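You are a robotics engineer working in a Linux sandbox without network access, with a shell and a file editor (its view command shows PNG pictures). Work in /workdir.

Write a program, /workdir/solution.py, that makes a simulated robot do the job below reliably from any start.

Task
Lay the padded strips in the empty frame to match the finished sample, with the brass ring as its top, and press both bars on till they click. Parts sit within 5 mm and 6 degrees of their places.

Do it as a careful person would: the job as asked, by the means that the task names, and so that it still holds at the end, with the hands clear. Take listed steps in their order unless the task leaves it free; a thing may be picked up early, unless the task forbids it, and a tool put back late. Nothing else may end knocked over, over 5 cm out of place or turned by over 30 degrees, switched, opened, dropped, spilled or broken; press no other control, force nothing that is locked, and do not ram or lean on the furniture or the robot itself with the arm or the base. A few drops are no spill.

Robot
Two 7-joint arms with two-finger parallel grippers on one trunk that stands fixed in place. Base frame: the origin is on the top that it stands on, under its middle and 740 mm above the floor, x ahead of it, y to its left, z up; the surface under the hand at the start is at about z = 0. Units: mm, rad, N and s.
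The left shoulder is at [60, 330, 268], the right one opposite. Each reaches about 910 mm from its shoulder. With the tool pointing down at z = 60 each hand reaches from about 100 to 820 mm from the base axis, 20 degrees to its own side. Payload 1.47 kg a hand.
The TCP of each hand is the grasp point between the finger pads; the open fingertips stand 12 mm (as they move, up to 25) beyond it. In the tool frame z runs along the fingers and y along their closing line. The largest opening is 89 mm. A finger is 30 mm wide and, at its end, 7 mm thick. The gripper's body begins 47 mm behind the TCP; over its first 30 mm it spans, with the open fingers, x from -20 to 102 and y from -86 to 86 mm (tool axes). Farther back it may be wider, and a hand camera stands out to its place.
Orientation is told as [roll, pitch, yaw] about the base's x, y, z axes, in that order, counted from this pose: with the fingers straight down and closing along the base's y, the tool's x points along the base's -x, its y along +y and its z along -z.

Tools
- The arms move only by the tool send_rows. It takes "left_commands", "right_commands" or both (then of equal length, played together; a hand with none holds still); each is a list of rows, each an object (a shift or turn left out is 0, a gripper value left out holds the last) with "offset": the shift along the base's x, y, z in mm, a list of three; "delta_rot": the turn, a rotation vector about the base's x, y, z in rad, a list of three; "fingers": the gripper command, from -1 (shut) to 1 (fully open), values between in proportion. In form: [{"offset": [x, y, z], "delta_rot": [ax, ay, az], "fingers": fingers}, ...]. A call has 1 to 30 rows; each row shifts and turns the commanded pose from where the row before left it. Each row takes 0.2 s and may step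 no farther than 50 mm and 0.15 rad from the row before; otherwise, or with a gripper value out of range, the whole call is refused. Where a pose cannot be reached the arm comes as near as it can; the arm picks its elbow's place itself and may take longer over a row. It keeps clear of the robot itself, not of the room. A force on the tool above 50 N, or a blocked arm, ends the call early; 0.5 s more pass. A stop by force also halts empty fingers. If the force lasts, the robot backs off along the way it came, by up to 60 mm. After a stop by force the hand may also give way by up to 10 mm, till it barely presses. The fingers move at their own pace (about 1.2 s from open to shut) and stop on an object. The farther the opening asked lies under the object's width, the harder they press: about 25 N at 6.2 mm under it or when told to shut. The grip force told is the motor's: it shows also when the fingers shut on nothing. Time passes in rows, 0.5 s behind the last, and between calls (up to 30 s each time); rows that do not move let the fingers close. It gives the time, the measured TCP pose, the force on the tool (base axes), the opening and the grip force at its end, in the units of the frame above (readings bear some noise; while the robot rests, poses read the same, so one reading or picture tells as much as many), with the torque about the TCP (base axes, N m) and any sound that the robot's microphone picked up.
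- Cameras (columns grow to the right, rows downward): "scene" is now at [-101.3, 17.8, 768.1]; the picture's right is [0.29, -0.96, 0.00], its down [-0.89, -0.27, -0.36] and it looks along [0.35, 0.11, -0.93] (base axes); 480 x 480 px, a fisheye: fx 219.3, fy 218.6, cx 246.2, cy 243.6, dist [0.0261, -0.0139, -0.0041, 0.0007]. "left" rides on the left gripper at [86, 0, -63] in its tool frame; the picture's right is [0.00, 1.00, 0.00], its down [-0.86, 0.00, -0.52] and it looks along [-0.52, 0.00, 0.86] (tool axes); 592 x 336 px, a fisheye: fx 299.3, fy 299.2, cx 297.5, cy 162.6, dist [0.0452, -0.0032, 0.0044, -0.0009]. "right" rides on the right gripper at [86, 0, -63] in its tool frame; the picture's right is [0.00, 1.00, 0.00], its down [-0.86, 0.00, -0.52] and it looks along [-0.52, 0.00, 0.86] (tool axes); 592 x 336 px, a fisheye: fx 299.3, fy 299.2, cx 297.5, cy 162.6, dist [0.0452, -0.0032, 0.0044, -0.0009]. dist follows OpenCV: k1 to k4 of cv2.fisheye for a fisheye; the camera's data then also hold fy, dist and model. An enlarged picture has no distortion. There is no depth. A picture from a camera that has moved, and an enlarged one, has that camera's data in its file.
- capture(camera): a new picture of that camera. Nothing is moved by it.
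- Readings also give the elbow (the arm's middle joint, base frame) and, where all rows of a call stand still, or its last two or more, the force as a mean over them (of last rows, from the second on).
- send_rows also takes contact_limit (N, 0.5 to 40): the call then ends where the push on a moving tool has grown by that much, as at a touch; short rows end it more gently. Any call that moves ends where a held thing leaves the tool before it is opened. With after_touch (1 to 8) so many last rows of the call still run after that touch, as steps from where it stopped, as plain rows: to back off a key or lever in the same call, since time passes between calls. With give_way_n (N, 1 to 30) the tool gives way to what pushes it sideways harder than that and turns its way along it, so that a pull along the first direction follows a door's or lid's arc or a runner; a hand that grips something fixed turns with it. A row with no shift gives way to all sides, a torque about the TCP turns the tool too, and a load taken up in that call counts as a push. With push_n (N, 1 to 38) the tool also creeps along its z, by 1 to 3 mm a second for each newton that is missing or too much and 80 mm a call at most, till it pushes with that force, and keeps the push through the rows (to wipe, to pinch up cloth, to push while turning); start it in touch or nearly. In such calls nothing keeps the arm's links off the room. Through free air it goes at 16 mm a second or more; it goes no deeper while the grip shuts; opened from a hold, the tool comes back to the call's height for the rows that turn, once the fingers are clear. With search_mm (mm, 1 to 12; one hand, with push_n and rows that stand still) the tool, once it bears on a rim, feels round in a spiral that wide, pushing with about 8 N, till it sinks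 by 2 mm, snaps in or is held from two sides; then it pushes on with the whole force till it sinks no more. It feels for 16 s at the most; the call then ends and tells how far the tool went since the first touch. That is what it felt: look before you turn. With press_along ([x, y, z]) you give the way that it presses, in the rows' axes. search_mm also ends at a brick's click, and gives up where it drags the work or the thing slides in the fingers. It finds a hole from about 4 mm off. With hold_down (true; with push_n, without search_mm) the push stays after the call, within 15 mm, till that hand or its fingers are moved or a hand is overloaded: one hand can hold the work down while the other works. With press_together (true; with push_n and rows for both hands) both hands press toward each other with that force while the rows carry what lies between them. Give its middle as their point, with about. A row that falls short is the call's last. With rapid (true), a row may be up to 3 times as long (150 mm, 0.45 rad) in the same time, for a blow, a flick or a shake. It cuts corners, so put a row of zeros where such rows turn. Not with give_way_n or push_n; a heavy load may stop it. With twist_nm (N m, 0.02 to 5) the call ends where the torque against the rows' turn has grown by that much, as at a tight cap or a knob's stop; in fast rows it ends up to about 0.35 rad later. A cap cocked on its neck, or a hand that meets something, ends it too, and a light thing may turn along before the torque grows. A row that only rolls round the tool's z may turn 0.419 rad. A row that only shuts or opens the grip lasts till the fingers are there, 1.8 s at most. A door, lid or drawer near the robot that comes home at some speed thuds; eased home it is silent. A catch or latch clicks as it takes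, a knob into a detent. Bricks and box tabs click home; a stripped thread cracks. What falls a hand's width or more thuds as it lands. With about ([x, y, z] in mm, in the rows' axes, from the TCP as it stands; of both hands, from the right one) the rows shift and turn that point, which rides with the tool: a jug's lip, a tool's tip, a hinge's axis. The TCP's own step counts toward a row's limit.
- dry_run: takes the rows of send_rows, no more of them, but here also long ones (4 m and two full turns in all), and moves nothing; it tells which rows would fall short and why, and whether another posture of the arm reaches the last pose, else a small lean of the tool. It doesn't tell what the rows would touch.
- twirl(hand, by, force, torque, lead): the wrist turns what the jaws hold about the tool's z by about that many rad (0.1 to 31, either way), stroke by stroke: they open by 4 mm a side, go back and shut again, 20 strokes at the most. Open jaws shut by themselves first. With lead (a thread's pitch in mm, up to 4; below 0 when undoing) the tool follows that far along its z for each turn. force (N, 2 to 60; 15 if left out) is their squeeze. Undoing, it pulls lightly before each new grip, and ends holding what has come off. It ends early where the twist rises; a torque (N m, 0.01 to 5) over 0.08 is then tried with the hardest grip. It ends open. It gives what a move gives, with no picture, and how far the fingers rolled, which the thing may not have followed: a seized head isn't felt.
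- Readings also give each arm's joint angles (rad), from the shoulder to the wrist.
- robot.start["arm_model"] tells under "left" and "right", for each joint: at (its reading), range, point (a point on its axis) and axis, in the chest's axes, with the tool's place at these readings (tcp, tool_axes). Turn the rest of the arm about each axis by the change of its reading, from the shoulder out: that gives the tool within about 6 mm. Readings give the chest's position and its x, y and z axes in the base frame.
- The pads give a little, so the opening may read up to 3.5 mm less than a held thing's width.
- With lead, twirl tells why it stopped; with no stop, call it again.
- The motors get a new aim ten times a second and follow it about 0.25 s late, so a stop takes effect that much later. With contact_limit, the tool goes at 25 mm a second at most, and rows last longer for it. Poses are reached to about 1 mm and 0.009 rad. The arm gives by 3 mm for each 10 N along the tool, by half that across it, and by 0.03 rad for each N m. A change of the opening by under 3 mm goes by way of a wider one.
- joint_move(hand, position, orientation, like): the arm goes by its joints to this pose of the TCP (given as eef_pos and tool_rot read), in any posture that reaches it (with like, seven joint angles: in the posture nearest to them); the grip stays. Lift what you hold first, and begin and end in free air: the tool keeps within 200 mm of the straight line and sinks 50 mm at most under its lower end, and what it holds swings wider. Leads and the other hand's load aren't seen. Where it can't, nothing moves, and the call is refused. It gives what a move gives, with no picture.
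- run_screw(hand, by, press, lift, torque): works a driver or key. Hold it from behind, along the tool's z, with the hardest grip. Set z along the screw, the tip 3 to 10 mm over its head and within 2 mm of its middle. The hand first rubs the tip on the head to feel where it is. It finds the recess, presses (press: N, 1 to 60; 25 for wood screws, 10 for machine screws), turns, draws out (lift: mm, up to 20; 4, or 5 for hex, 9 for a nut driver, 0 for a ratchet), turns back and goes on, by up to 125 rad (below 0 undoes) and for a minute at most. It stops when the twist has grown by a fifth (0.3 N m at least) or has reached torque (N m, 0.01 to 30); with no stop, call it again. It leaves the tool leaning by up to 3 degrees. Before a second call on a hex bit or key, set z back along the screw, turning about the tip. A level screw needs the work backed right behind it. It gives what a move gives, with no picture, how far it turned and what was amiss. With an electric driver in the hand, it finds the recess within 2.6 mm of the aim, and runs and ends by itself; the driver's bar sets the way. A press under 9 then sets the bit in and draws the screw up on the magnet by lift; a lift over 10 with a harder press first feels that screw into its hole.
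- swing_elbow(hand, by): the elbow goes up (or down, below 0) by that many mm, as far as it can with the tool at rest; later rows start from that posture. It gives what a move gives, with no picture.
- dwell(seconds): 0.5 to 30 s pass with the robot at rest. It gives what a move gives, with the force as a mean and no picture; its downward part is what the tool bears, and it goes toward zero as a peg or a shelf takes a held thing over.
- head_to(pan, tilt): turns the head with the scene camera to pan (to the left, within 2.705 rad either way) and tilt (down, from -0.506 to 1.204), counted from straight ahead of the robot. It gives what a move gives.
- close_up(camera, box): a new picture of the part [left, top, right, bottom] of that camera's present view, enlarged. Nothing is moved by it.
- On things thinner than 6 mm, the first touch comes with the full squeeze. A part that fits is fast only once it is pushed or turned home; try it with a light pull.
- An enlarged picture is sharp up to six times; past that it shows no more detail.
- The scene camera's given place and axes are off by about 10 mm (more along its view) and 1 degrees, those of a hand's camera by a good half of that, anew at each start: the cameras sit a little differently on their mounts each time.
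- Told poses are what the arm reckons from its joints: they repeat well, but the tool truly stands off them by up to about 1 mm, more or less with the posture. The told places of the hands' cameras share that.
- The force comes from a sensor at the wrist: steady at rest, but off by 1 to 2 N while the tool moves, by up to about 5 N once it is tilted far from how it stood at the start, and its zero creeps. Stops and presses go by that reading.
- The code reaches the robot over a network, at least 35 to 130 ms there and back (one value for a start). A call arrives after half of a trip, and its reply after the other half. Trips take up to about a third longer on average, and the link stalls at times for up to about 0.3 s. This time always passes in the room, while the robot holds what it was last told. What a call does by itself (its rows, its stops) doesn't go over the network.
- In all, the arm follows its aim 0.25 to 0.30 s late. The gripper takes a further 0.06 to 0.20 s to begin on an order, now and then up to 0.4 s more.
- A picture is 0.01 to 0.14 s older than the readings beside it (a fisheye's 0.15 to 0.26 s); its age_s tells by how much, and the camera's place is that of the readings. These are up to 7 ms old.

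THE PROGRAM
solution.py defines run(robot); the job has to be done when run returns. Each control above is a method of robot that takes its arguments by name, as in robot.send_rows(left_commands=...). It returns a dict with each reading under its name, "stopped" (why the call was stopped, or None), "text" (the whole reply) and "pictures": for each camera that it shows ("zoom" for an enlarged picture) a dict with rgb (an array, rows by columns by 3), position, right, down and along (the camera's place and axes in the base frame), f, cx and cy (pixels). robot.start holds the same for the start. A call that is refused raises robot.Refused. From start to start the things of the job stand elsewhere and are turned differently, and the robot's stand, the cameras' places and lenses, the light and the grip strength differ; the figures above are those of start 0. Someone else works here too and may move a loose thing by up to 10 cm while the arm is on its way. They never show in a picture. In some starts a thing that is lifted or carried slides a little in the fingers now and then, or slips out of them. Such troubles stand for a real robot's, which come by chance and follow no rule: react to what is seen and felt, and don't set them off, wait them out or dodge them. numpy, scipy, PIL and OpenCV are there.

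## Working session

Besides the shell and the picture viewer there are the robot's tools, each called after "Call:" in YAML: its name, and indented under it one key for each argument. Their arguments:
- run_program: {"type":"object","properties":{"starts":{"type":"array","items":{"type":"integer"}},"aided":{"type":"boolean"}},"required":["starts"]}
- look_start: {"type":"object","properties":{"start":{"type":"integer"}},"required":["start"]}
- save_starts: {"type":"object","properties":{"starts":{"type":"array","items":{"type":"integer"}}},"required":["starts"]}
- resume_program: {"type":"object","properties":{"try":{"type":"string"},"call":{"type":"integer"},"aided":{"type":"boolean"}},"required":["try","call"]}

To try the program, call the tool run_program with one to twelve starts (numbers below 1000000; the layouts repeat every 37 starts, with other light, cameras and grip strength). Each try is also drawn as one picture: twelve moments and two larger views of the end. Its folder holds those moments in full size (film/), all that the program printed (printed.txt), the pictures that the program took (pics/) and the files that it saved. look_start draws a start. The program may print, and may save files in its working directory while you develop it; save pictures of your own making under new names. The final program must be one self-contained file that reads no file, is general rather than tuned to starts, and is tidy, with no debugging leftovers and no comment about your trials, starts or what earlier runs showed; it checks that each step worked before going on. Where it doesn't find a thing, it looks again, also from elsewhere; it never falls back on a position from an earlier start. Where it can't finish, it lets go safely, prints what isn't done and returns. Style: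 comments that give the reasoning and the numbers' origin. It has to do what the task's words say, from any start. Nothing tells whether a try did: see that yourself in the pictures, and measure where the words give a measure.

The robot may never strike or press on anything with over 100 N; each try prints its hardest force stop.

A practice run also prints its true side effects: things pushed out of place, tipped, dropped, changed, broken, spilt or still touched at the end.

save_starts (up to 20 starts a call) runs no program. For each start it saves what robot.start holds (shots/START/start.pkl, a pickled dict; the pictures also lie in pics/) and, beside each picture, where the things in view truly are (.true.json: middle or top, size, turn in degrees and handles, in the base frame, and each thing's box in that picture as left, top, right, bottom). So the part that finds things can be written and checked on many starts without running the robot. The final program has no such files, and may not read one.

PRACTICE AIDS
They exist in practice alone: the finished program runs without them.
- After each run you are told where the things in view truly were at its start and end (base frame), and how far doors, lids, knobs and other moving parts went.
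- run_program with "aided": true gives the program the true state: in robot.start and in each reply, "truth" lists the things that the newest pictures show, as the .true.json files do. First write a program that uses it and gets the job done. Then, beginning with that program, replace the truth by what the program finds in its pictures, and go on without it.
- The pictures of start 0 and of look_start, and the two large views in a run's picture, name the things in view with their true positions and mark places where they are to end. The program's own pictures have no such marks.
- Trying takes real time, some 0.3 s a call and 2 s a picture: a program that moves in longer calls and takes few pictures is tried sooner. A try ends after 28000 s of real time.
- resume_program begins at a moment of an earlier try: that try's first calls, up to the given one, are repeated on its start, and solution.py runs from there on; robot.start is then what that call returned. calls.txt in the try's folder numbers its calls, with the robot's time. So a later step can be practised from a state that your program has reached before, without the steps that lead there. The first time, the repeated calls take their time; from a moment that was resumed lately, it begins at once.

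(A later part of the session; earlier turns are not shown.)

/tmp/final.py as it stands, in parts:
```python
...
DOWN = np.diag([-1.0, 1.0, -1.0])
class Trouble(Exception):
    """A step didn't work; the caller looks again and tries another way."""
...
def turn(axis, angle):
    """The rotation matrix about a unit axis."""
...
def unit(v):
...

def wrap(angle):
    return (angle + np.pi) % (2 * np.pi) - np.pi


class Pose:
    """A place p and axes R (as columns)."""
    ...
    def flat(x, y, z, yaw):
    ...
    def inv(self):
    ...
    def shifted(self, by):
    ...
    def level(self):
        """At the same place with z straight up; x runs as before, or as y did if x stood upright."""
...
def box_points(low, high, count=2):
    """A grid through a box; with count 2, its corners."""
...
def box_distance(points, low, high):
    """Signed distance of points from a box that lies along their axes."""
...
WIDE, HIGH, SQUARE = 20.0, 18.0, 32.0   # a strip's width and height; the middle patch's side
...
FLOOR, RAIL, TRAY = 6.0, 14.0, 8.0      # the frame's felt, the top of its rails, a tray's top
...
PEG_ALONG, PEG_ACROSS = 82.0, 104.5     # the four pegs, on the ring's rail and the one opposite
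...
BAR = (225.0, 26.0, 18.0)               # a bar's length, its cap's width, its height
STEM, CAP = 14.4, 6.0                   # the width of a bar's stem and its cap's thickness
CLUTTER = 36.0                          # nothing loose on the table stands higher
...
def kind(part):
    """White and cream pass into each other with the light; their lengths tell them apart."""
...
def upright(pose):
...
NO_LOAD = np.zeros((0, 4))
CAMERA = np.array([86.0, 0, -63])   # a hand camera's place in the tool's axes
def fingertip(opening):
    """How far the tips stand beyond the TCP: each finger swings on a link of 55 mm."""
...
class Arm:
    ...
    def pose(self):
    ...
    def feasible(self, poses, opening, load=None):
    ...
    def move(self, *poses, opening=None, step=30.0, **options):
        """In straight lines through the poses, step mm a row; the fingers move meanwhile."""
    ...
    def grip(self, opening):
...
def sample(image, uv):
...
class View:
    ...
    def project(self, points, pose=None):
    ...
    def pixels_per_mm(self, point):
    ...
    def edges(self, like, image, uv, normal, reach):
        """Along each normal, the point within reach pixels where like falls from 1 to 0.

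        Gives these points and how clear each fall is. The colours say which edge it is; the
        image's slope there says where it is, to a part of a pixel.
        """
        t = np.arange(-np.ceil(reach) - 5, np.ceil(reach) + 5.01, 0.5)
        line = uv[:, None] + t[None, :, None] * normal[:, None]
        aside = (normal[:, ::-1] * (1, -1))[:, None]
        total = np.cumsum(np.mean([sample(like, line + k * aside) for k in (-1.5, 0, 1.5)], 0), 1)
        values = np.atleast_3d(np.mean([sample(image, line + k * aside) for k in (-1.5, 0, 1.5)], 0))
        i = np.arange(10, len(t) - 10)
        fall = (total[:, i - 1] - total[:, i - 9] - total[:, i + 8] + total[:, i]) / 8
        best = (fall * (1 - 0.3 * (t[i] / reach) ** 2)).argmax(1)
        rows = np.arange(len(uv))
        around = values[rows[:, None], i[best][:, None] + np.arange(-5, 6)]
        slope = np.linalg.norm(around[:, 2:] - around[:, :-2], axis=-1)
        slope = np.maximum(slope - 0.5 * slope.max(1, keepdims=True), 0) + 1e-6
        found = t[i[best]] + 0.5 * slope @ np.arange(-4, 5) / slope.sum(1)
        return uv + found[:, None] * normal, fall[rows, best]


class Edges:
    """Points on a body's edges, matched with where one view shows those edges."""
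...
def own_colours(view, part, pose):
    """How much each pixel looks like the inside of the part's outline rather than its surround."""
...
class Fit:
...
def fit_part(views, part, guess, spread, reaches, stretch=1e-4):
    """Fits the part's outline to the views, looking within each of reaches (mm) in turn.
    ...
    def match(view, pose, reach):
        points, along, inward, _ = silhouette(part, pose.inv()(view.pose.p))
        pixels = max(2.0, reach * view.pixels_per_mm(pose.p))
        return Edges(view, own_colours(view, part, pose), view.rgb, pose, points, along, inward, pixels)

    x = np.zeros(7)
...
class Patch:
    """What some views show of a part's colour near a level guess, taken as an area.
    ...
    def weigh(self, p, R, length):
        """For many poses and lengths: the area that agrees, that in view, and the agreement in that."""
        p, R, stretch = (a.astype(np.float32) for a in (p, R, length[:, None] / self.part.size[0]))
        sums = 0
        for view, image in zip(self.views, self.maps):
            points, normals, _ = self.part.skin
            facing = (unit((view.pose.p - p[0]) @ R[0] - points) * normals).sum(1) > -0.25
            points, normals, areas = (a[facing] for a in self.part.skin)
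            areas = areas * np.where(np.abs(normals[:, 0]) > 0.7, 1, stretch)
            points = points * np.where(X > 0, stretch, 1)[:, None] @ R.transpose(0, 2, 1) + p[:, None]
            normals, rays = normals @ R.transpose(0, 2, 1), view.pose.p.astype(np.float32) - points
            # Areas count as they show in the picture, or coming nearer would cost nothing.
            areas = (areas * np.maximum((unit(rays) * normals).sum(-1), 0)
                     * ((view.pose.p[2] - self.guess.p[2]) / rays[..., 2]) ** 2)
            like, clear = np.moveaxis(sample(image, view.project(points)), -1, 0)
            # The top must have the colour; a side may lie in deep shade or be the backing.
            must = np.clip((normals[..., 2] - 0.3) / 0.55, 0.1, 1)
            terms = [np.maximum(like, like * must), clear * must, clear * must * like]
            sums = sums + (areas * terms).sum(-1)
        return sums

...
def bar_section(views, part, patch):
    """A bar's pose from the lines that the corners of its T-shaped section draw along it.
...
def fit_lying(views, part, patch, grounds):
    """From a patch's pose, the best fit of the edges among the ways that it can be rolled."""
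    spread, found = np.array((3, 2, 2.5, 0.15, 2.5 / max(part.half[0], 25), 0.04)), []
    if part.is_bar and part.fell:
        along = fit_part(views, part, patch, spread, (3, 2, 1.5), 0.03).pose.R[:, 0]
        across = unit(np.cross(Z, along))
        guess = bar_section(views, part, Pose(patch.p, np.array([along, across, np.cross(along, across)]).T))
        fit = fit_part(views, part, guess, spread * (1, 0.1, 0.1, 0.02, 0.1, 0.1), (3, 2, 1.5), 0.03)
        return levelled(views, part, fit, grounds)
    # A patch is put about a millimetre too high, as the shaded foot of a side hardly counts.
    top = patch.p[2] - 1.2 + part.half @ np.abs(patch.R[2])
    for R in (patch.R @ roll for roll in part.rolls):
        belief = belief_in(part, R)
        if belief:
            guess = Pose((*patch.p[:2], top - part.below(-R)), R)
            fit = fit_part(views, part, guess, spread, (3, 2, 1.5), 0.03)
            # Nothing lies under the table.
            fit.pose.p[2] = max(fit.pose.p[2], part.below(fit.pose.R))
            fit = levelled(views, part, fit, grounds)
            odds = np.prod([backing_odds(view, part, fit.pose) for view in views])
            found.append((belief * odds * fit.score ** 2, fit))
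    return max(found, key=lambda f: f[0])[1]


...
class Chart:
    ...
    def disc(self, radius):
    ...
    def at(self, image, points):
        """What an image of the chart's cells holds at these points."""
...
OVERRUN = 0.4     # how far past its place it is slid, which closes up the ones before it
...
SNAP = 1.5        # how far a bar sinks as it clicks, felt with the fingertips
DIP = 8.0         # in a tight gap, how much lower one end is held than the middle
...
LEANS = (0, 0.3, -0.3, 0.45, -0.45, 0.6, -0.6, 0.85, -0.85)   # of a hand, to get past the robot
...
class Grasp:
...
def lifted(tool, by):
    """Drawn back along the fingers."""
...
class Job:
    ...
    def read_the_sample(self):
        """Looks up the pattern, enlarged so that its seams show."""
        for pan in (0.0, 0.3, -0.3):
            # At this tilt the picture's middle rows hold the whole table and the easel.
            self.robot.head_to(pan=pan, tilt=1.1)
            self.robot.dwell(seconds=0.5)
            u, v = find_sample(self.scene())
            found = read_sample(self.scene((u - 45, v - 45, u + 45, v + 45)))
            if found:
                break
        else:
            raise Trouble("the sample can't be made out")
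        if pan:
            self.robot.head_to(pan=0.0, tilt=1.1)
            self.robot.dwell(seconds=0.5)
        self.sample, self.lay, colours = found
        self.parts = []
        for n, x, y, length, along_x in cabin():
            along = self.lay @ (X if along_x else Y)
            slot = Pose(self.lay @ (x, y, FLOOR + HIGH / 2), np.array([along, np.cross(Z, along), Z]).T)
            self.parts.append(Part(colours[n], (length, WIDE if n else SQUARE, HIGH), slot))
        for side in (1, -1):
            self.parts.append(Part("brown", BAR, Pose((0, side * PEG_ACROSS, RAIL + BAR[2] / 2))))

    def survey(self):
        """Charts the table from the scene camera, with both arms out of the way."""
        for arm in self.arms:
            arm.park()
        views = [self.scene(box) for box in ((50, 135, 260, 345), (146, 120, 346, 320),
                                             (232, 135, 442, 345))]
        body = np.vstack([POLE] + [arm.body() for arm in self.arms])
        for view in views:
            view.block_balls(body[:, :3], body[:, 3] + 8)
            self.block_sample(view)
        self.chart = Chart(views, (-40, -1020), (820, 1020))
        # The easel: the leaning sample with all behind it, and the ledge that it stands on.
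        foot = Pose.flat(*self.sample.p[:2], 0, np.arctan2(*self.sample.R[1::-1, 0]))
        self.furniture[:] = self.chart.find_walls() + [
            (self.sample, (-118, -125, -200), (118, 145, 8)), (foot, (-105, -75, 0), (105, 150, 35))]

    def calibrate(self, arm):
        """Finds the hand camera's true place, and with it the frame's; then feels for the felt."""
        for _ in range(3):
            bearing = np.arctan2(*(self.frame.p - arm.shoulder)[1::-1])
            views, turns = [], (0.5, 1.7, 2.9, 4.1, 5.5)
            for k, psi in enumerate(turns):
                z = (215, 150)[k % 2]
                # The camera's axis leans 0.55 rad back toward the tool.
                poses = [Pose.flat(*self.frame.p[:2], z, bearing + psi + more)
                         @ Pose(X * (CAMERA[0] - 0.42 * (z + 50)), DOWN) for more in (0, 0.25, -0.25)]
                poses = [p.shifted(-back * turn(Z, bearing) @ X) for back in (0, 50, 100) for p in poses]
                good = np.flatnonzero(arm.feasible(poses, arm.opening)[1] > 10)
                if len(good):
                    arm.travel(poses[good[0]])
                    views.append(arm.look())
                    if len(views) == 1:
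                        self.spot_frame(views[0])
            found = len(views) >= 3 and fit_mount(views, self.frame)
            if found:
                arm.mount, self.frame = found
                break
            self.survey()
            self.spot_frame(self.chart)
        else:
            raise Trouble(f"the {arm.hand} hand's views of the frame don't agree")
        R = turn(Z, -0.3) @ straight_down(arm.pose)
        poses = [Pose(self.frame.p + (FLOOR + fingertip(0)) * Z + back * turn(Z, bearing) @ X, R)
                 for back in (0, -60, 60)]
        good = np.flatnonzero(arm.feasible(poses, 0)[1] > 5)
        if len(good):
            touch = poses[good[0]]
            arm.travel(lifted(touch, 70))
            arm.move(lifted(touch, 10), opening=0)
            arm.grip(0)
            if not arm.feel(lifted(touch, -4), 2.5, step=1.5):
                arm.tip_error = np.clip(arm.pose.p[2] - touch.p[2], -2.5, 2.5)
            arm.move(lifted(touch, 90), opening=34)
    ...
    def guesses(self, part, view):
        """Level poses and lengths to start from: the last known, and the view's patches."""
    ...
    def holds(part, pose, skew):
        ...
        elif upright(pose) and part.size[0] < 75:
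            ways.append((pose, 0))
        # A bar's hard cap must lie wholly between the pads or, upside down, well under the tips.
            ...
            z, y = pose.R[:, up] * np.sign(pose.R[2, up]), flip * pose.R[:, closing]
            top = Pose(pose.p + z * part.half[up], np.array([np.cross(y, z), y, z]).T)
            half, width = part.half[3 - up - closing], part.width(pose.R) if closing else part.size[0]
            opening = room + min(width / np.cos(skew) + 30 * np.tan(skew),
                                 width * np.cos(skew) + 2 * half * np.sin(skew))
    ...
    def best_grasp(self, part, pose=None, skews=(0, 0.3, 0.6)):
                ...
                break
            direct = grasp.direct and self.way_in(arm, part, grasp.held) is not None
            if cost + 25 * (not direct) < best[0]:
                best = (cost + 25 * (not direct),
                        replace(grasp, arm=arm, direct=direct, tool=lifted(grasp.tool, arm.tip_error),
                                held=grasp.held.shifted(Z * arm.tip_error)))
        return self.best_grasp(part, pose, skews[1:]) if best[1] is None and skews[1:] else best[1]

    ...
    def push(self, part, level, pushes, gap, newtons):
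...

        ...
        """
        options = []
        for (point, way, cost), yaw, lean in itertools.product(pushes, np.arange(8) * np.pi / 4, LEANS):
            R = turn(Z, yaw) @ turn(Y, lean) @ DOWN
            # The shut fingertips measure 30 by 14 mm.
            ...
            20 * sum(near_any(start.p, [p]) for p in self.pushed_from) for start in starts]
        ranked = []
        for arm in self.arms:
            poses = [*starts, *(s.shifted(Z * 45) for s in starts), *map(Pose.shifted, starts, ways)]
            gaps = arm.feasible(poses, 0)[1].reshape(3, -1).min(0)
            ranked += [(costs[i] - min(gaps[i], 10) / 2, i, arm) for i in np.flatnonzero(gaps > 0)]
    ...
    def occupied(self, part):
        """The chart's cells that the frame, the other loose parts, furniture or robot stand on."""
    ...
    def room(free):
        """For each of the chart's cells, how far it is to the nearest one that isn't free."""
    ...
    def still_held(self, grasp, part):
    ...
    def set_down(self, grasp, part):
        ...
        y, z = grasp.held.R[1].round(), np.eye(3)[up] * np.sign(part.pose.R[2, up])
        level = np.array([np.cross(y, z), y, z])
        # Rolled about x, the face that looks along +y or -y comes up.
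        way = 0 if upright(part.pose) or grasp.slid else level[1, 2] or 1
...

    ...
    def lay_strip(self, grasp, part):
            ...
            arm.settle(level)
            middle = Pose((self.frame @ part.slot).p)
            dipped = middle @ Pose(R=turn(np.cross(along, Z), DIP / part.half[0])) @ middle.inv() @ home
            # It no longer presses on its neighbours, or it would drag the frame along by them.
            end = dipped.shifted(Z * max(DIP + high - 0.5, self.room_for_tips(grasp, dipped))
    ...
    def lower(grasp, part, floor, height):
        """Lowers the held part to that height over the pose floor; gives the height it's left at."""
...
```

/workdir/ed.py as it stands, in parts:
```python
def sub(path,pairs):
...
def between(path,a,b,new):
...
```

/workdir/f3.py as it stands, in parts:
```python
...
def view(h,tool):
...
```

```bash
cd /workdir && for f in src/[a-y]_*.py; do awk -v f=$(basename $f) 'length>100 && $0 !~ /^ *(note|dump|peek|save)\(/ {print f":"NR": "$0}' $f; done
```

```text
a_base.py:91:         """At the same place with z straight up; x runs as before, or as y did if x stood upright."""
a_base.py:177:         self.doubted = []      # places where the views of it disagreed, or the fingers found nothing
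c_see.py:97:             cv2.fillConvexPoly(mask, cv2.convexHull(self.project(points).round().astype(np.int32)), 1)
c_see.py:123:         values = np.atleast_3d(np.mean([sample(image, line + k * aside) for k in (-1.5, 0, 1.5)], 0))
c_see.py:246:         return Edges(view, own_colours(view, part, pose), view.rgb, pose, points, along, inward, pixels)
c_see.py:260:         counts = [[(side * points[:, 0] > part.half[0] - 3.2).sum() for points in (m.points, m.tried)]
c_see.py:304:         """From 1 to -1, how much each pixel looks like what has the part's colour near the guess."""
c_see.py:320:         """For many poses and lengths: the area that agrees, that in view, and the agreement in that."""
c_see.py:328:             points = points * np.where(X > 0, stretch, 1)[:, None] @ R.transpose(0, 2, 1) + p[:, None]
c_see.py:392:         fit.ends, hidden = np.where(seen, 1, -1), max(0, part.size[0] - fit.length) * (not all(seen))
c_see.py:463:     shifts = np.array(list(itertools.product([0], np.arange(-7, 7.1, 0.5), np.arange(-9, 9.1, 0.75))))
c_see.py:482:         seen = np.minimum(box_distance(rays, (-1, 0.5 - y, part.waist + 0.5), (1, y - 0.5, z - 0.5)),
c_see.py:487:         crowd = (np.exp(-((middle[:, None] - middle[..., None]) / 1.5) ** 2) * seen[:, None]).sum(-1)
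c_see.py:502:         guess = bar_section(views, part, Pose(patch.p, np.array([along, across, np.cross(along, across)]).T))
c_see.py:503:         fit = fit_part(views, part, guess, spread * (1, 0.1, 0.1, 0.02, 0.1, 0.1), (3, 2, 1.5), 0.03)
d_chart.py:109:                 best = (match.max(), Pose.flat(*self.points.reshape(-1, 3)[match.argmax(), :2], 0, yaw))
d_chart.py:119:         top = cv2.morphologyEx(cv2.medianBlur(self.like["table"], 5), cv2.MORPH_OPEN, self.disc(18)) > 0
e_job.py:93:             slot = Pose(self.lay @ (x, y, FLOOR + HIGH / 2), np.array([along, np.cross(Z, along), Z]).T)
e_job.py:112:             (self.sample, (-118, -125, -200), (118, 145, 8)), (foot, (-105, -75, 0), (105, 150, 35))]
e_job.py:123:                          @ Pose(X * (CAMERA[0] - 0.42 * (z + 50)), DOWN) for more in (0, 0.25, -0.25)]
e_job.py:124:                 poses = [p.shifted(-back * turn(Z, bearing) @ X) for back in (0, 50, 100) for p in poses]
e_job.py:224:             cost = np.hstack([np.full((len(wanted), len(blobs)), 99.0), np.full((len(wanted),) * 2, 30.0)])
e_job.py:292:         poses = [Pose.flat(*level.p[:2], 0, level.yaw + a) @ Pose(p, DOWN) for a, p in zip(yaw, places)]
e_job.py:333:                 # Its middle is half-way up a tray's step, or else it fell on the strips in the frame.
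e_job.py:340:         fits = [Patch([view], part, guess).fit(length) for guess, length in self.guesses(part, view)]
e_job.py:359:         """Where what was taken for the part is another strip of its colour, the two change places."""
e_job.py:361:             if other is not part and kind(other) == kind(part) and abs(other.size[0] - fit.length) < 8:
e_job.py:472:             half, width = part.half[3 - up - closing], part.width(pose.R) if closing else part.size[0]
e_job.py:478:                 square, tool = (lifted(top @ Pose((offset, 0, -depth), turn(Z, a) @ turn(Y, lean) @ DOWN),
e_job.py:484:                        Grasp(None, part, tool, square.inv() @ pose, width, min(opening, 89), plain, skew > 0))
e_job.py:502:             q, gaps = arm.feasible(tools + [lifted(t, 45) for t in tools], grasps[0].opening, NO_LOAD)
e_job.py:517:                         replace(grasp, arm=arm, direct=direct, tool=lifted(grasp.tool, arm.tip_error),
e_job.py:522:         """Grips the part and lifts it clear, unless it lies close enough to its place to be pushed."""
e_job.py:550:         # The opening reads about 0.2 mm under the size, so it tells a strip's width from its height.
e_job.py:552:         if abs(gripped + 0.2 - grasp.width) > (2.0 if grasp.width > 30 or grasp.width == STEM else 0.9):
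e_job.py:559:             if gripped < STEM - 2 or not (grasp.slid or part.failed or part.misgrips > len(widths) + 1):
e_job.py:574:         arm.move(lifted(arm.aim, 12), back, back.shifted(Z * max(0, CLUTTER + 18 - lowest)), step=15)
e_job.py:584:         for (point, way, cost), yaw, lean in itertools.product(pushes, np.arange(8) * np.pi / 4, LEANS):
e_job.py:597:             poses = [*starts, *(s.shifted(Z * 45) for s in starts), *map(Pose.shifted, starts, ways)]
e_job.py:618:         room, outline = self.room(~self.occupied(part)), box_points(-half * (1, 1, 0), half * (1, 1, 0), 5)
e_job.py:619:         spots = [(s * X, 0) for s in (1, -1)] + [(s * Y, at) for s in (1, -1) for at in (-0.7, 0, 0.7)]
e_job.py:727:         """Where the held part, turned to axes and any yaw, can be put: (x, y, yaw, tool), best first."""
e_job.py:877:         by_along, by_across = (way * (by_pegs if against_rail and abs(way @ self.frame.R[:, 1]) > 0.5 else aside)
e_job.py:894:             dipped = middle @ Pose(R=turn(np.cross(along, Z), DIP / part.half[0])) @ middle.inv() @ home
e_job.py:901:             end = home.shifted(Z * self.lower(grasp, part, start, rise) - OVERRUN * (along + across))
e_job.py:912:         """Lowers the held part to that height over the pose floor; gives the height it's left at."""
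e_job.py:927:         """Whether the part lies flat in its place, or a strip so near that a finger can't go between."""
e_job.py:947:         for way, half, finger, abreast in ((across, part.half[1], 7, along * (corners.mean(0) @ along)),
e_job.py:983:                 points = place([(side * along, 0, BAR[2] / 2 - SNAP) for along in (PEG_ALONG, 55, 30, 0)])
e_job.py:1011:         for by in [(0, 0, 0), *(s * np.diag([1.4, 1.1, 0.014])[i] for i in (1, 0, 2) for s in (1, -1)),
e_job.py:1047:         if seen and np.linalg.norm(first.p - seen[0].p) < 6 and np.linalg.norm(self.frame.p - first.p) < 40:
```

```bash
cd /workdir && cp -r src src_v7 && cat > /tmp/e.py <<'EOF'
from ed import *
sub('a_base.py',[
('''At the same place with z straight up; x runs as before, or as y did if x stood upright.''','''At the same place with z straight up; x runs as before or, if it stood up, as y did.'''),
('''# places where the views of it disagreed, or the fingers found nothing''','''# places where its views disagreed or the fingers found nothing'''),
('''def wrap(angle):''','''def axes_of(along, up):
    """The axes whose x and z are these."""
    return np.array([along, np.cross(up, along), up]).T


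def wrap(angle):'''),
])
sub('c_see.py',[
('''            cv2.fillConvexPoly(mask, cv2.convexHull(self.project(points).round().astype(np.int32)), 1)
''','''            outline = cv2.convexHull(self.project(points).round().astype(np.int32))
            cv2.fillConvexPoly(mask, outline, 1)
'''),
('''        total = np.cumsum(np.mean([sample(like, line + k * aside) for k in (-1.5, 0, 1.5)], 0), 1)
        values = np.atleast_3d(np.mean([sample(image, line + k * aside) for k in (-1.5, 0, 1.5)], 0))
''','''        likes, values = (np.mean([sample(source, line + k * aside) for k in (-1.5, 0, 1.5)], 0)
                         for source in (like, image))
        total, values = np.cumsum(likes, 1), np.atleast_3d(values)
'''),
('''        pixels = max(2.0, reach * view.pixels_per_mm(pose.p))
        return Edges(view, own_colours(view, part, pose), view.rgb, pose, points, along, inward, pixels)
''','''        return Edges(view, own_colours(view, part, pose), view.rgb, pose, points, along, inward,
                     max(2.0, reach * view.pixels_per_mm(pose.p)))
'''),
('''        counts = [[(side * points[:, 0] > part.half[0] - 3.2).sum() for points in (m.points, m.tried)]
''','''        counts = [[(side * p[:, 0] > part.half[0] - 3.2).sum() for p in (m.points, m.tried)]
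'''),
('''From 1 to -1, how much each pixel looks like what has the part's colour near the guess.''','''From 1 to -1, how much each pixel is like what has the part's colour near the guess.'''),
('''For many poses and lengths: the area that agrees, that in view, and the agreement in that.''','''For many poses and lengths: the area that agrees, that in view, its agreement.'''),
('''            points = points * np.where(X > 0, stretch, 1)[:, None] @ R.transpose(0, 2, 1) + p[:, None]
            normals, rays = normals @ R.transpose(0, 2, 1), view.pose.p.astype(np.float32) - points
''','''            points = points * np.where(X > 0, stretch, 1)[:, None] @ turned + p[:, None]
            normals, rays = normals @ turned, view.pose.p.astype(np.float32) - points
'''),
('''        sums = 0
''','''        sums, turned = 0, R.transpose(0, 2, 1)
'''),
('''        fit.ends, hidden = np.where(seen, 1, -1), max(0, part.size[0] - fit.length) * (not all(seen))
''','''        fit.ends = np.where(seen, 1, -1)
        hidden = 0 if all(seen) else max(0, part.size[0] - fit.length)
'''),
('''    shifts = np.array(list(itertools.product([0], np.arange(-7, 7.1, 0.5), np.arange(-9, 9.1, 0.75))))
''','''    shifts = np.array([(0, a, b) for a in np.arange(-7, 7.1, 0.5) for b in np.arange(-9, 9.1, 0.75)])
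'''.replace("    shifts = np.array([(0, a, b) for a in np.arange(-7, 7.1, 0.5) for b in np.arange(-9, 9.1, 0.75)])","    shifts = np.array([(0, a, b) for a in np.linspace(-7, 7, 29) for b in np.linspace(-9, 9, 25)])")),
('''        seen = np.minimum(box_distance(rays, (-1, 0.5 - y, part.waist + 0.5), (1, y - 0.5, z - 0.5)),
                          box_distance(rays, (-1, -STEM / 2, -z), (1, STEM / 2, z - 1))).min(-1) > 0
''','''        cap = box_distance(rays, (-1, 0.5 - y, part.waist + 0.5), (1, y - 0.5, z - 0.5))
        stem = box_distance(rays, (-1, -STEM / 2, -z), (1, STEM / 2, z - 1))
        seen = np.minimum(cap, stem).min(-1) > 0
'''),
('''        crowd = (np.exp(-((middle[:, None] - middle[..., None]) / 1.5) ** 2) * seen[:, None]).sum(-1)
''','''        apart = middle[:, None] - middle[..., None]
        crowd = (np.exp(-(apart / 1.5) ** 2) * seen[:, None]).sum(-1)
'''),
('''        across = unit(np.cross(Z, along))
        guess = bar_section(views, part, Pose(patch.p, np.array([along, across, np.cross(along, across)]).T))
        fit = fit_part(views, part, guess, spread * (1, 0.1, 0.1, 0.02, 0.1, 0.1), (3, 2, 1.5), 0.03)
''','''        unrolled = Pose(patch.p, axes_of(along, unit(Z - along * along[2])))
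        fit = fit_part(views, part, bar_section(views, part, unrolled),
                       spread * (1, 0.1, 0.1, 0.02, 0.1, 0.1), (3, 2, 1.5), 0.03)
'''),
])
sub('d_chart.py',[
('''                best = (match.max(), Pose.flat(*self.points.reshape(-1, 3)[match.argmax(), :2], 0, yaw))
''','''                x, y, _ = self.points.reshape(-1, 3)[match.argmax()]
                best = (match.max(), Pose.flat(x, y, 0, yaw))
'''),
('''        top = cv2.morphologyEx(cv2.medianBlur(self.like["table"], 5), cv2.MORPH_OPEN, self.disc(18)) > 0
        # Nearer the robot a wooden floor shows beside the table, so only its far half counts.
        xy = self.points[top & (self.points[..., 0] > 480)][:, :2]
        # Each edge is the median of the outermost points in bands of 20 mm across it.
        def edge(across, along):
            bands = (along // 20).astype(int)
            return np.array([(along[bands == b].mean(), across[bands == b].max())
                             for b in np.unique(bands)]).T
        along, far''','''        top = cv2.morphologyEx(cv2.medianBlur(self.like["table"], 5), cv2.MORPH_OPEN, self.disc(18))
        # Nearer the robot a wooden floor shows beside the table, so only its far half counts.
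        xy = self.points[(top > 0) & (self.points[..., 0] > 480)][:, :2]

        def edge(across, along):
            """The outermost point in each band of 20 mm; the table's edge is their median."""
            bands = (along // 20).astype(int)
            return np.array([(along[bands == b].mean(), across[bands == b].max())
                             for b in np.unique(bands)]).T

        along, far'''),
])
sub('e_job.py',[
('''            along = self.lay @ (X if along_x else Y)
            slot = Pose(self.lay @ (x, y, FLOOR + HIGH / 2), np.array([along, np.cross(Z, along), Z]).T)
''','''            along = self.lay @ (X if along_x else Y)
            slot = Pose(self.lay @ (x, y, FLOOR + HIGH / 2), axes_of(along, Z))
'''),
('''            (self.sample, (-118, -125, -200), (118, 145, 8)), (foot, (-105, -75, 0), (105, 150, 35))]
''','''            (self.sample, (-118, -125, -200), (118, 145, 8)),
            (foot, (-105, -75, 0), (105, 150, 35))]
'''),
('''            views, turns = [], (0.5, 1.7, 2.9, 4.1, 5.5)
            for k, psi in enumerate(turns):
                z = (215, 150)[k % 2]
                # The camera's axis leans 0.55 rad back toward the tool.
                poses = [Pose.flat(*self.frame.p[:2], z, bearing + psi + more)
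                         @ Pose(X * (CAMERA[0] - 0.42 * (z + 50)), DOWN) for more in (0, 0.25, -0.25)]
                poses = [p.shifted(-back * turn(Z, bearing) @ X) for back in (0, 50, 100) for p in poses]
''','''            views, outward = [], turn(Z, bearing) @ X
            for psi, z in ((0.5, 215), (1.7, 150), (2.9, 215), (4.1, 150), (5.5, 215)):
                # The camera's axis leans 0.55 rad back toward the tool.
                aimed = Pose(X * (CAMERA[0] - 0.42 * (z + 50)), DOWN)
                poses = [Pose.flat(*(self.frame.p - back * outward)[:2], z, bearing + psi + more)
                         @ aimed for back in (0, 50, 100) for more in (0, 0.25, -0.25)]
'''),
('''        poses = [Pose(self.frame.p + (FLOOR + fingertip(0)) * Z + back * turn(Z, bearing) @ X, R)
                 for back in (0, -60, 60)]
''','''        poses = [Pose(self.frame.p + (FLOOR + fingertip(0)) * Z + off * outward, R)
                 for off in (0, -60, 60)]
'''),
('''            cost = np.hstack([np.full((len(wanted), len(blobs)), 99.0), np.full((len(wanted),) * 2, 30.0)])
''','''            cost = np.tile([99.0] * len(blobs) + [30.0] * len(wanted), (len(wanted), 1))
'''),
('''        poses = [Pose.flat(*level.p[:2], 0, level.yaw + a) @ Pose(p, DOWN) for a, p in zip(yaw, places)]
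''','''        poses = [Pose.flat(*level.p[:2], 0, level.yaw + a) @ Pose(p, DOWN)
                 for a, p in zip(yaw, places)]
'''),
('''# Its middle is half-way up a tray's step, or else it fell on the strips in the frame.''','''# Its middle is half-way up a tray's step, or it fell on the strips in the frame.'''),
('''        fits = [Patch([view], part, guess).fit(length) for guess, length in self.guesses(part, view)]
''','''        fits = [Patch([view], part, pose).fit(length) for pose, length in self.guesses(part, view)]
'''),
('''Where what was taken for the part is another strip of its colour, the two change places.''','''Where what was taken for the part is another strip of its colour, they swap places.'''),
('''            if other is not part and kind(other) == kind(part) and abs(other.size[0] - fit.length) < 8:
''','''            if (other is not part and kind(other) == kind(part)
                    and abs(other.size[0] - fit.length) < 8):
'''),
('''            top = Pose(pose.p + z * part.half[up], np.array([np.cross(y, z), y, z]).T)
            half, width = part.half[3 - up - closing], part.width(pose.R) if closing else part.size[0]
''','''            top = Pose(pose.p + z * part.half[up], axes_of(np.cross(y, z), z))
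            half = part.half[3 - up - closing]
            width = part.width(pose.R) if closing else part.size[0]
'''),
('''                square, tool = (lifted(top @ Pose((offset, 0, -depth), turn(Z, a) @ turn(Y, lean) @ DOWN),
                                       fingertip(width)) for a in (0, twist))
''','''                tips, R = (offset, 0, -depth), turn(Y, lean) @ DOWN
                square, tool = (lifted(top @ Pose(tips, turn(Z, a) @ R), fingertip(width))
                                for a in (0, twist))
'''),
('''                       Grasp(None, part, tool, square.inv() @ pose, width, min(opening, 89), plain, skew > 0))
''','''                       Grasp(None, part, tool, square.inv() @ pose, width, min(opening, 89),
                             direct=plain, slid=skew > 0))
'''),
('''        for arm in self.arms:
            q, gaps = arm.feasible(tools + [lifted(t, 45) for t in tools], grasps[0].opening, NO_LOAD)
''','''        poses = tools + [lifted(tool, 45) for tool in tools]
        for arm in self.arms:
            q, gaps = arm.feasible(poses, grasps[0].opening, NO_LOAD)
'''),
('''            if cost + 25 * (not direct) < best[0]:
                best = (cost + 25 * (not direct),
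                        replace(grasp, arm=arm, direct=direct, tool=lifted(grasp.tool, arm.tip_error),
                                held=grasp.held.shifted(Z * arm.tip_error)))
''','''            cost += 25 * (not direct)
            if cost < best[0]:
                best = (cost, replace(grasp, arm=arm, direct=direct,
                                      tool=lifted(grasp.tool, arm.tip_error),
                                      held=grasp.held.shifted(Z * arm.tip_error)))
'''),
('''Grips the part and lifts it clear, unless it lies close enough to its place to be pushed.''','''Grips the part and lifts it clear, unless it lies so near its place as to be pushed.'''),
('''        # The opening reads about 0.2 mm under the size, so it tells a strip's width from its height.
        gripped, part.felt = arm.opening, None
        if abs(gripped + 0.2 - grasp.width) > (2.0 if grasp.width > 30 or grasp.width == STEM else 0.9):
            part.misgrips += 1
            part.fell |= part.is_bar
            widths = [w for w in map(part.width, part.rolls)
                      if abs(gripped + 0.2 - w) < (2.0 if w == STEM else 0.4)]
            if gripped < 2:
                part.doubted.append(part.pose.p)
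            if gripped < STEM - 2 or not (grasp.slid or part.failed or part.misgrips > len(widths) + 1):
                part.felt = widths[0] if widths else None
                arm.grip(grasp.opening)
                raise Trouble(f"the fingers shut to {gripped:.1f} mm on {part}")
            # It lies aslant, then. On bare table it will come to lie on one of its faces.
            grasp.width, grasp.slid, grasp.direct = gripped, True, False
        part.misgrips = 0
''','''        self.check_grip(grasp, part)
'''),
('''        arm.move(lifted(arm.aim, 12), back, back.shifted(Z * max(0, CLUTTER + 18 - lowest)), step=15)
        self.still_held(grasp, part)
''','''        up = back.shifted(Z * max(0, CLUTTER + 18 - lowest))
        arm.move(lifted(arm.aim, 12), back, up, step=15)
        self.still_held(grasp, part)

    @staticmethod
    def check_grip(grasp, part):
        """The opening reads 0.2 mm under the size, so it tells a strip's width from its height."""
        gripped, part.felt = grasp.arm.opening, None
        allowed = 2.0 if grasp.width > 30 or grasp.width == STEM else 0.9
        if abs(gripped + 0.2 - grasp.width) > allowed:
            part.misgrips += 1
            part.fell |= part.is_bar
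            widths = [w for w in map(part.width, part.rolls)
                      if abs(gripped + 0.2 - w) < (2.0 if w == STEM else 0.4)]
            if gripped < 2:
                part.doubted.append(part.pose.p)
            aslant = grasp.slid or part.failed or part.misgrips > len(widths) + 1
            if gripped < STEM - 2 or not aslant:
                part.felt = widths[0] if widths else None
                grasp.arm.grip(grasp.opening)
                raise Trouble(f"the fingers shut to {gripped:.1f} mm on {part}")
            # On bare table it will come to lie on one of its faces.
            grasp.width, grasp.slid, grasp.direct = gripped, True, False
        part.misgrips = 0
'''),
('''        options = []
        for (point, way, cost), yaw, lean in itertools.product(pushes, np.arange(8) * np.pi / 4, LEANS):
''','''        options, yaws = [], np.arange(8) * np.pi / 4
        for (point, way, cost), yaw, lean in itertools.product(pushes, yaws, LEANS):
'''),
('''        ranked = []
        for arm in self.arms:
            poses = [*starts, *(s.shifted(Z * 45) for s in starts), *map(Pose.shifted, starts, ways)]
''','''        poses = [*starts, *(s.shifted(Z * 45) for s in starts), *map(Pose.shifted, starts, ways)]
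        ranked = []
        for arm in self.arms:
'''),
('''        room, outline = self.room(~self.occupied(part)), box_points(-half * (1, 1, 0), half * (1, 1, 0), 5)
        spots = [(s * X, 0) for s in (1, -1)] + [(s * Y, at) for s in (1, -1) for at in (-0.7, 0, 0.7)]
''','''        room = self.room(~self.occupied(part))
        outline = box_points(-half * (1, 1, 0), half * (1, 1, 0), 5)
        spots = [(X, 0), (-X, 0), *itertools.product((Y, -Y), (-0.7, 0, 0.7))]
'''),
('''Where the held part, turned to axes and any yaw, can be put: (x, y, yaw, tool), best first.''','''Where the held part, turned to axes and any yaw, can be put, as (x, y, yaw, tool).'''),
('''        level = np.array([np.cross(y, z), y, z])
''','''        level = axes_of(np.cross(y, z), z).T
'''),
('''        by_along, by_across = (way * (by_pegs if against_rail and abs(way @ self.frame.R[:, 1]) > 0.5 else aside)
                               for way in (along, across))
''','''        by_along, by_across = (
            way * (by_pegs if against_rail and abs(way @ self.frame.R[:, 1]) > 0.5 else aside)
            for way in (along, across))
'''),
('''            middle = Pose((self.frame @ part.slot).p)
            dipped = middle @ Pose(R=turn(np.cross(along, Z), DIP / part.half[0])) @ middle.inv() @ home
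''','''            middle, dip = Pose(self.frame(part.slot.p)), turn(np.cross(along, Z), DIP / part.half[0])
            dipped = middle @ Pose(R=dip) @ middle.inv() @ home
'''.replace("middle, dip = Pose(self.frame(part.slot.p)), turn(np.cross(along, Z), DIP / part.half[0])","middle = Pose(self.frame(part.slot.p))\n            dip = turn(np.cross(along, Z), DIP / part.half[0])")),
('''            end = home.shifted(Z * self.lower(grasp, part, start, rise) - OVERRUN * (along + across))
''','''            high = self.lower(grasp, part, start, rise)
            end = home.shifted(Z * high - OVERRUN * (along + across))
'''),
('''Lowers the held part to that height over the pose floor; gives the height it's left at.''','''Lowers the held part to that height over the pose floor; gives where it is left.'''),
('''Whether the part lies flat in its place, or a strip so near that a finger can't go between.''','''Whether the part lies flat in its place, or a strip so near that no finger fits in.'''),
('''        for way, half, finger, abreast in ((across, part.half[1], 7, along * (corners.mean(0) @ along)),
                                           (along, part.half[0], 15, past_peg)):
''','''        for way, half, finger, abreast in (
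                (across, part.half[1], 7, along * (corners.mean(0) @ along)),
                (along, part.half[0], 15, past_peg)):
'''),
('''                points = place([(side * along, 0, BAR[2] / 2 - SNAP) for along in (PEG_ALONG, 55, 30, 0)])
''','''                points = place([(side * x, 0, BAR[2] / 2 - SNAP) for x in (PEG_ALONG, 55, 30, 0)])
'''),
('''        for by in [(0, 0, 0), *(s * np.diag([1.4, 1.1, 0.014])[i] for i in (1, 0, 2) for s in (1, -1)),
                   *box_points((-1.6, -1.3, 0), (1.6, 1.3, 0))[::2]]:
''','''        singly = [s * np.array(by) for by in ((0, 1.1, 0), (1.4, 0, 0), (0, 0, 0.014))
                  for s in (1, -1)]
        for by in [(0, 0, 0), *singly, *box_points((-1.6, -1.3, 0), (1.6, 1.3, 0))[::2]]:
'''),
('''        if seen and np.linalg.norm(first.p - seen[0].p) < 6 and np.linalg.norm(self.frame.p - first.p) < 40:
''','''        if (seen and np.linalg.norm(first.p - seen[0].p) < 6
                and np.linalg.norm(first.p - self.frame.p) < 40):
'''),
])
EOF
PYTHONPATH=. python3 /tmp/e.py && ./final.sh /tmp/final.py && python3 tst.py /tmp/final.py && awk 'length>100' /tmp/final.py; ./build.sh r1.py; cat f9.py | head -30
```

```text
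undefined set()
unused ['_', '__call__', '__init__', '__matmul__', '__str__', 'run']
unused attrs []
# top-down rectified picture of the frame from a dump's view, with the slots drawn
from f1 import *
import re
def rich(o):
    if isinstance(o, tuple) and len(o) == 3 and isinstance(o[0], str): return Pose(o[1], o[2])
    return o
ims=[]
for a in sys.argv[1:]:
    run,name=a.split(':')
    st=pickle.load(open(f'runs/{run}/prep.pkl','rb'))
    d=load_dump(run,os.path.basename(glob.glob(f'runs/{run}/d{int(name):03d}_*.pkl')[0])[:-4]); v=views_of(d)[-1]
    fr=[(abs(int(l.split()[1][1:])-int(name)),[float(x) for x in re.findall(r'-?[\d.]+',l.split('frame')[1])]) for l in open(f'runs/{run}/printed.txt') if ' frame <' in l]
    m=min(fr)[1]; frame=Pose.flat(m[0],m[1],0,m[5]); S=3.6
    g=np.arange(-120,120,1/S); P=np.stack([*np.meshgrid(g,-g),np.full((len(g),len(g)),21.5)],-1)
    im=sample(v.rgb,v.project(frame(P))).clip(0,255).astype(np.uint8).copy()
    px=lambda p:(int((p[0]+120)*S),int((120-p[1])*S))
    for c,size,slot,pose,done in st['parts'][:17]:
        s=rich(slot); q=s(box_points(-size/2*(1,1,0),size/2*(1,1,0))); cv2.rectangle(im,px(q.min(0)),px(q.max(0)),(255,0,0),1)
    for x in (-82,82):
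        for y in (-104.5,104.5): cv2.circle(im,px((x,y)),int(3*S),(0,255,0),1)
    ims.append(im)
ims+=[ims[0]*0]*(-len(ims)%2)
cv2.imwrite('v/a.png',np.vstack([np.hstack(ims[i:i+2]) for i in range(0,len(ims),2)])[...,::-1])
```

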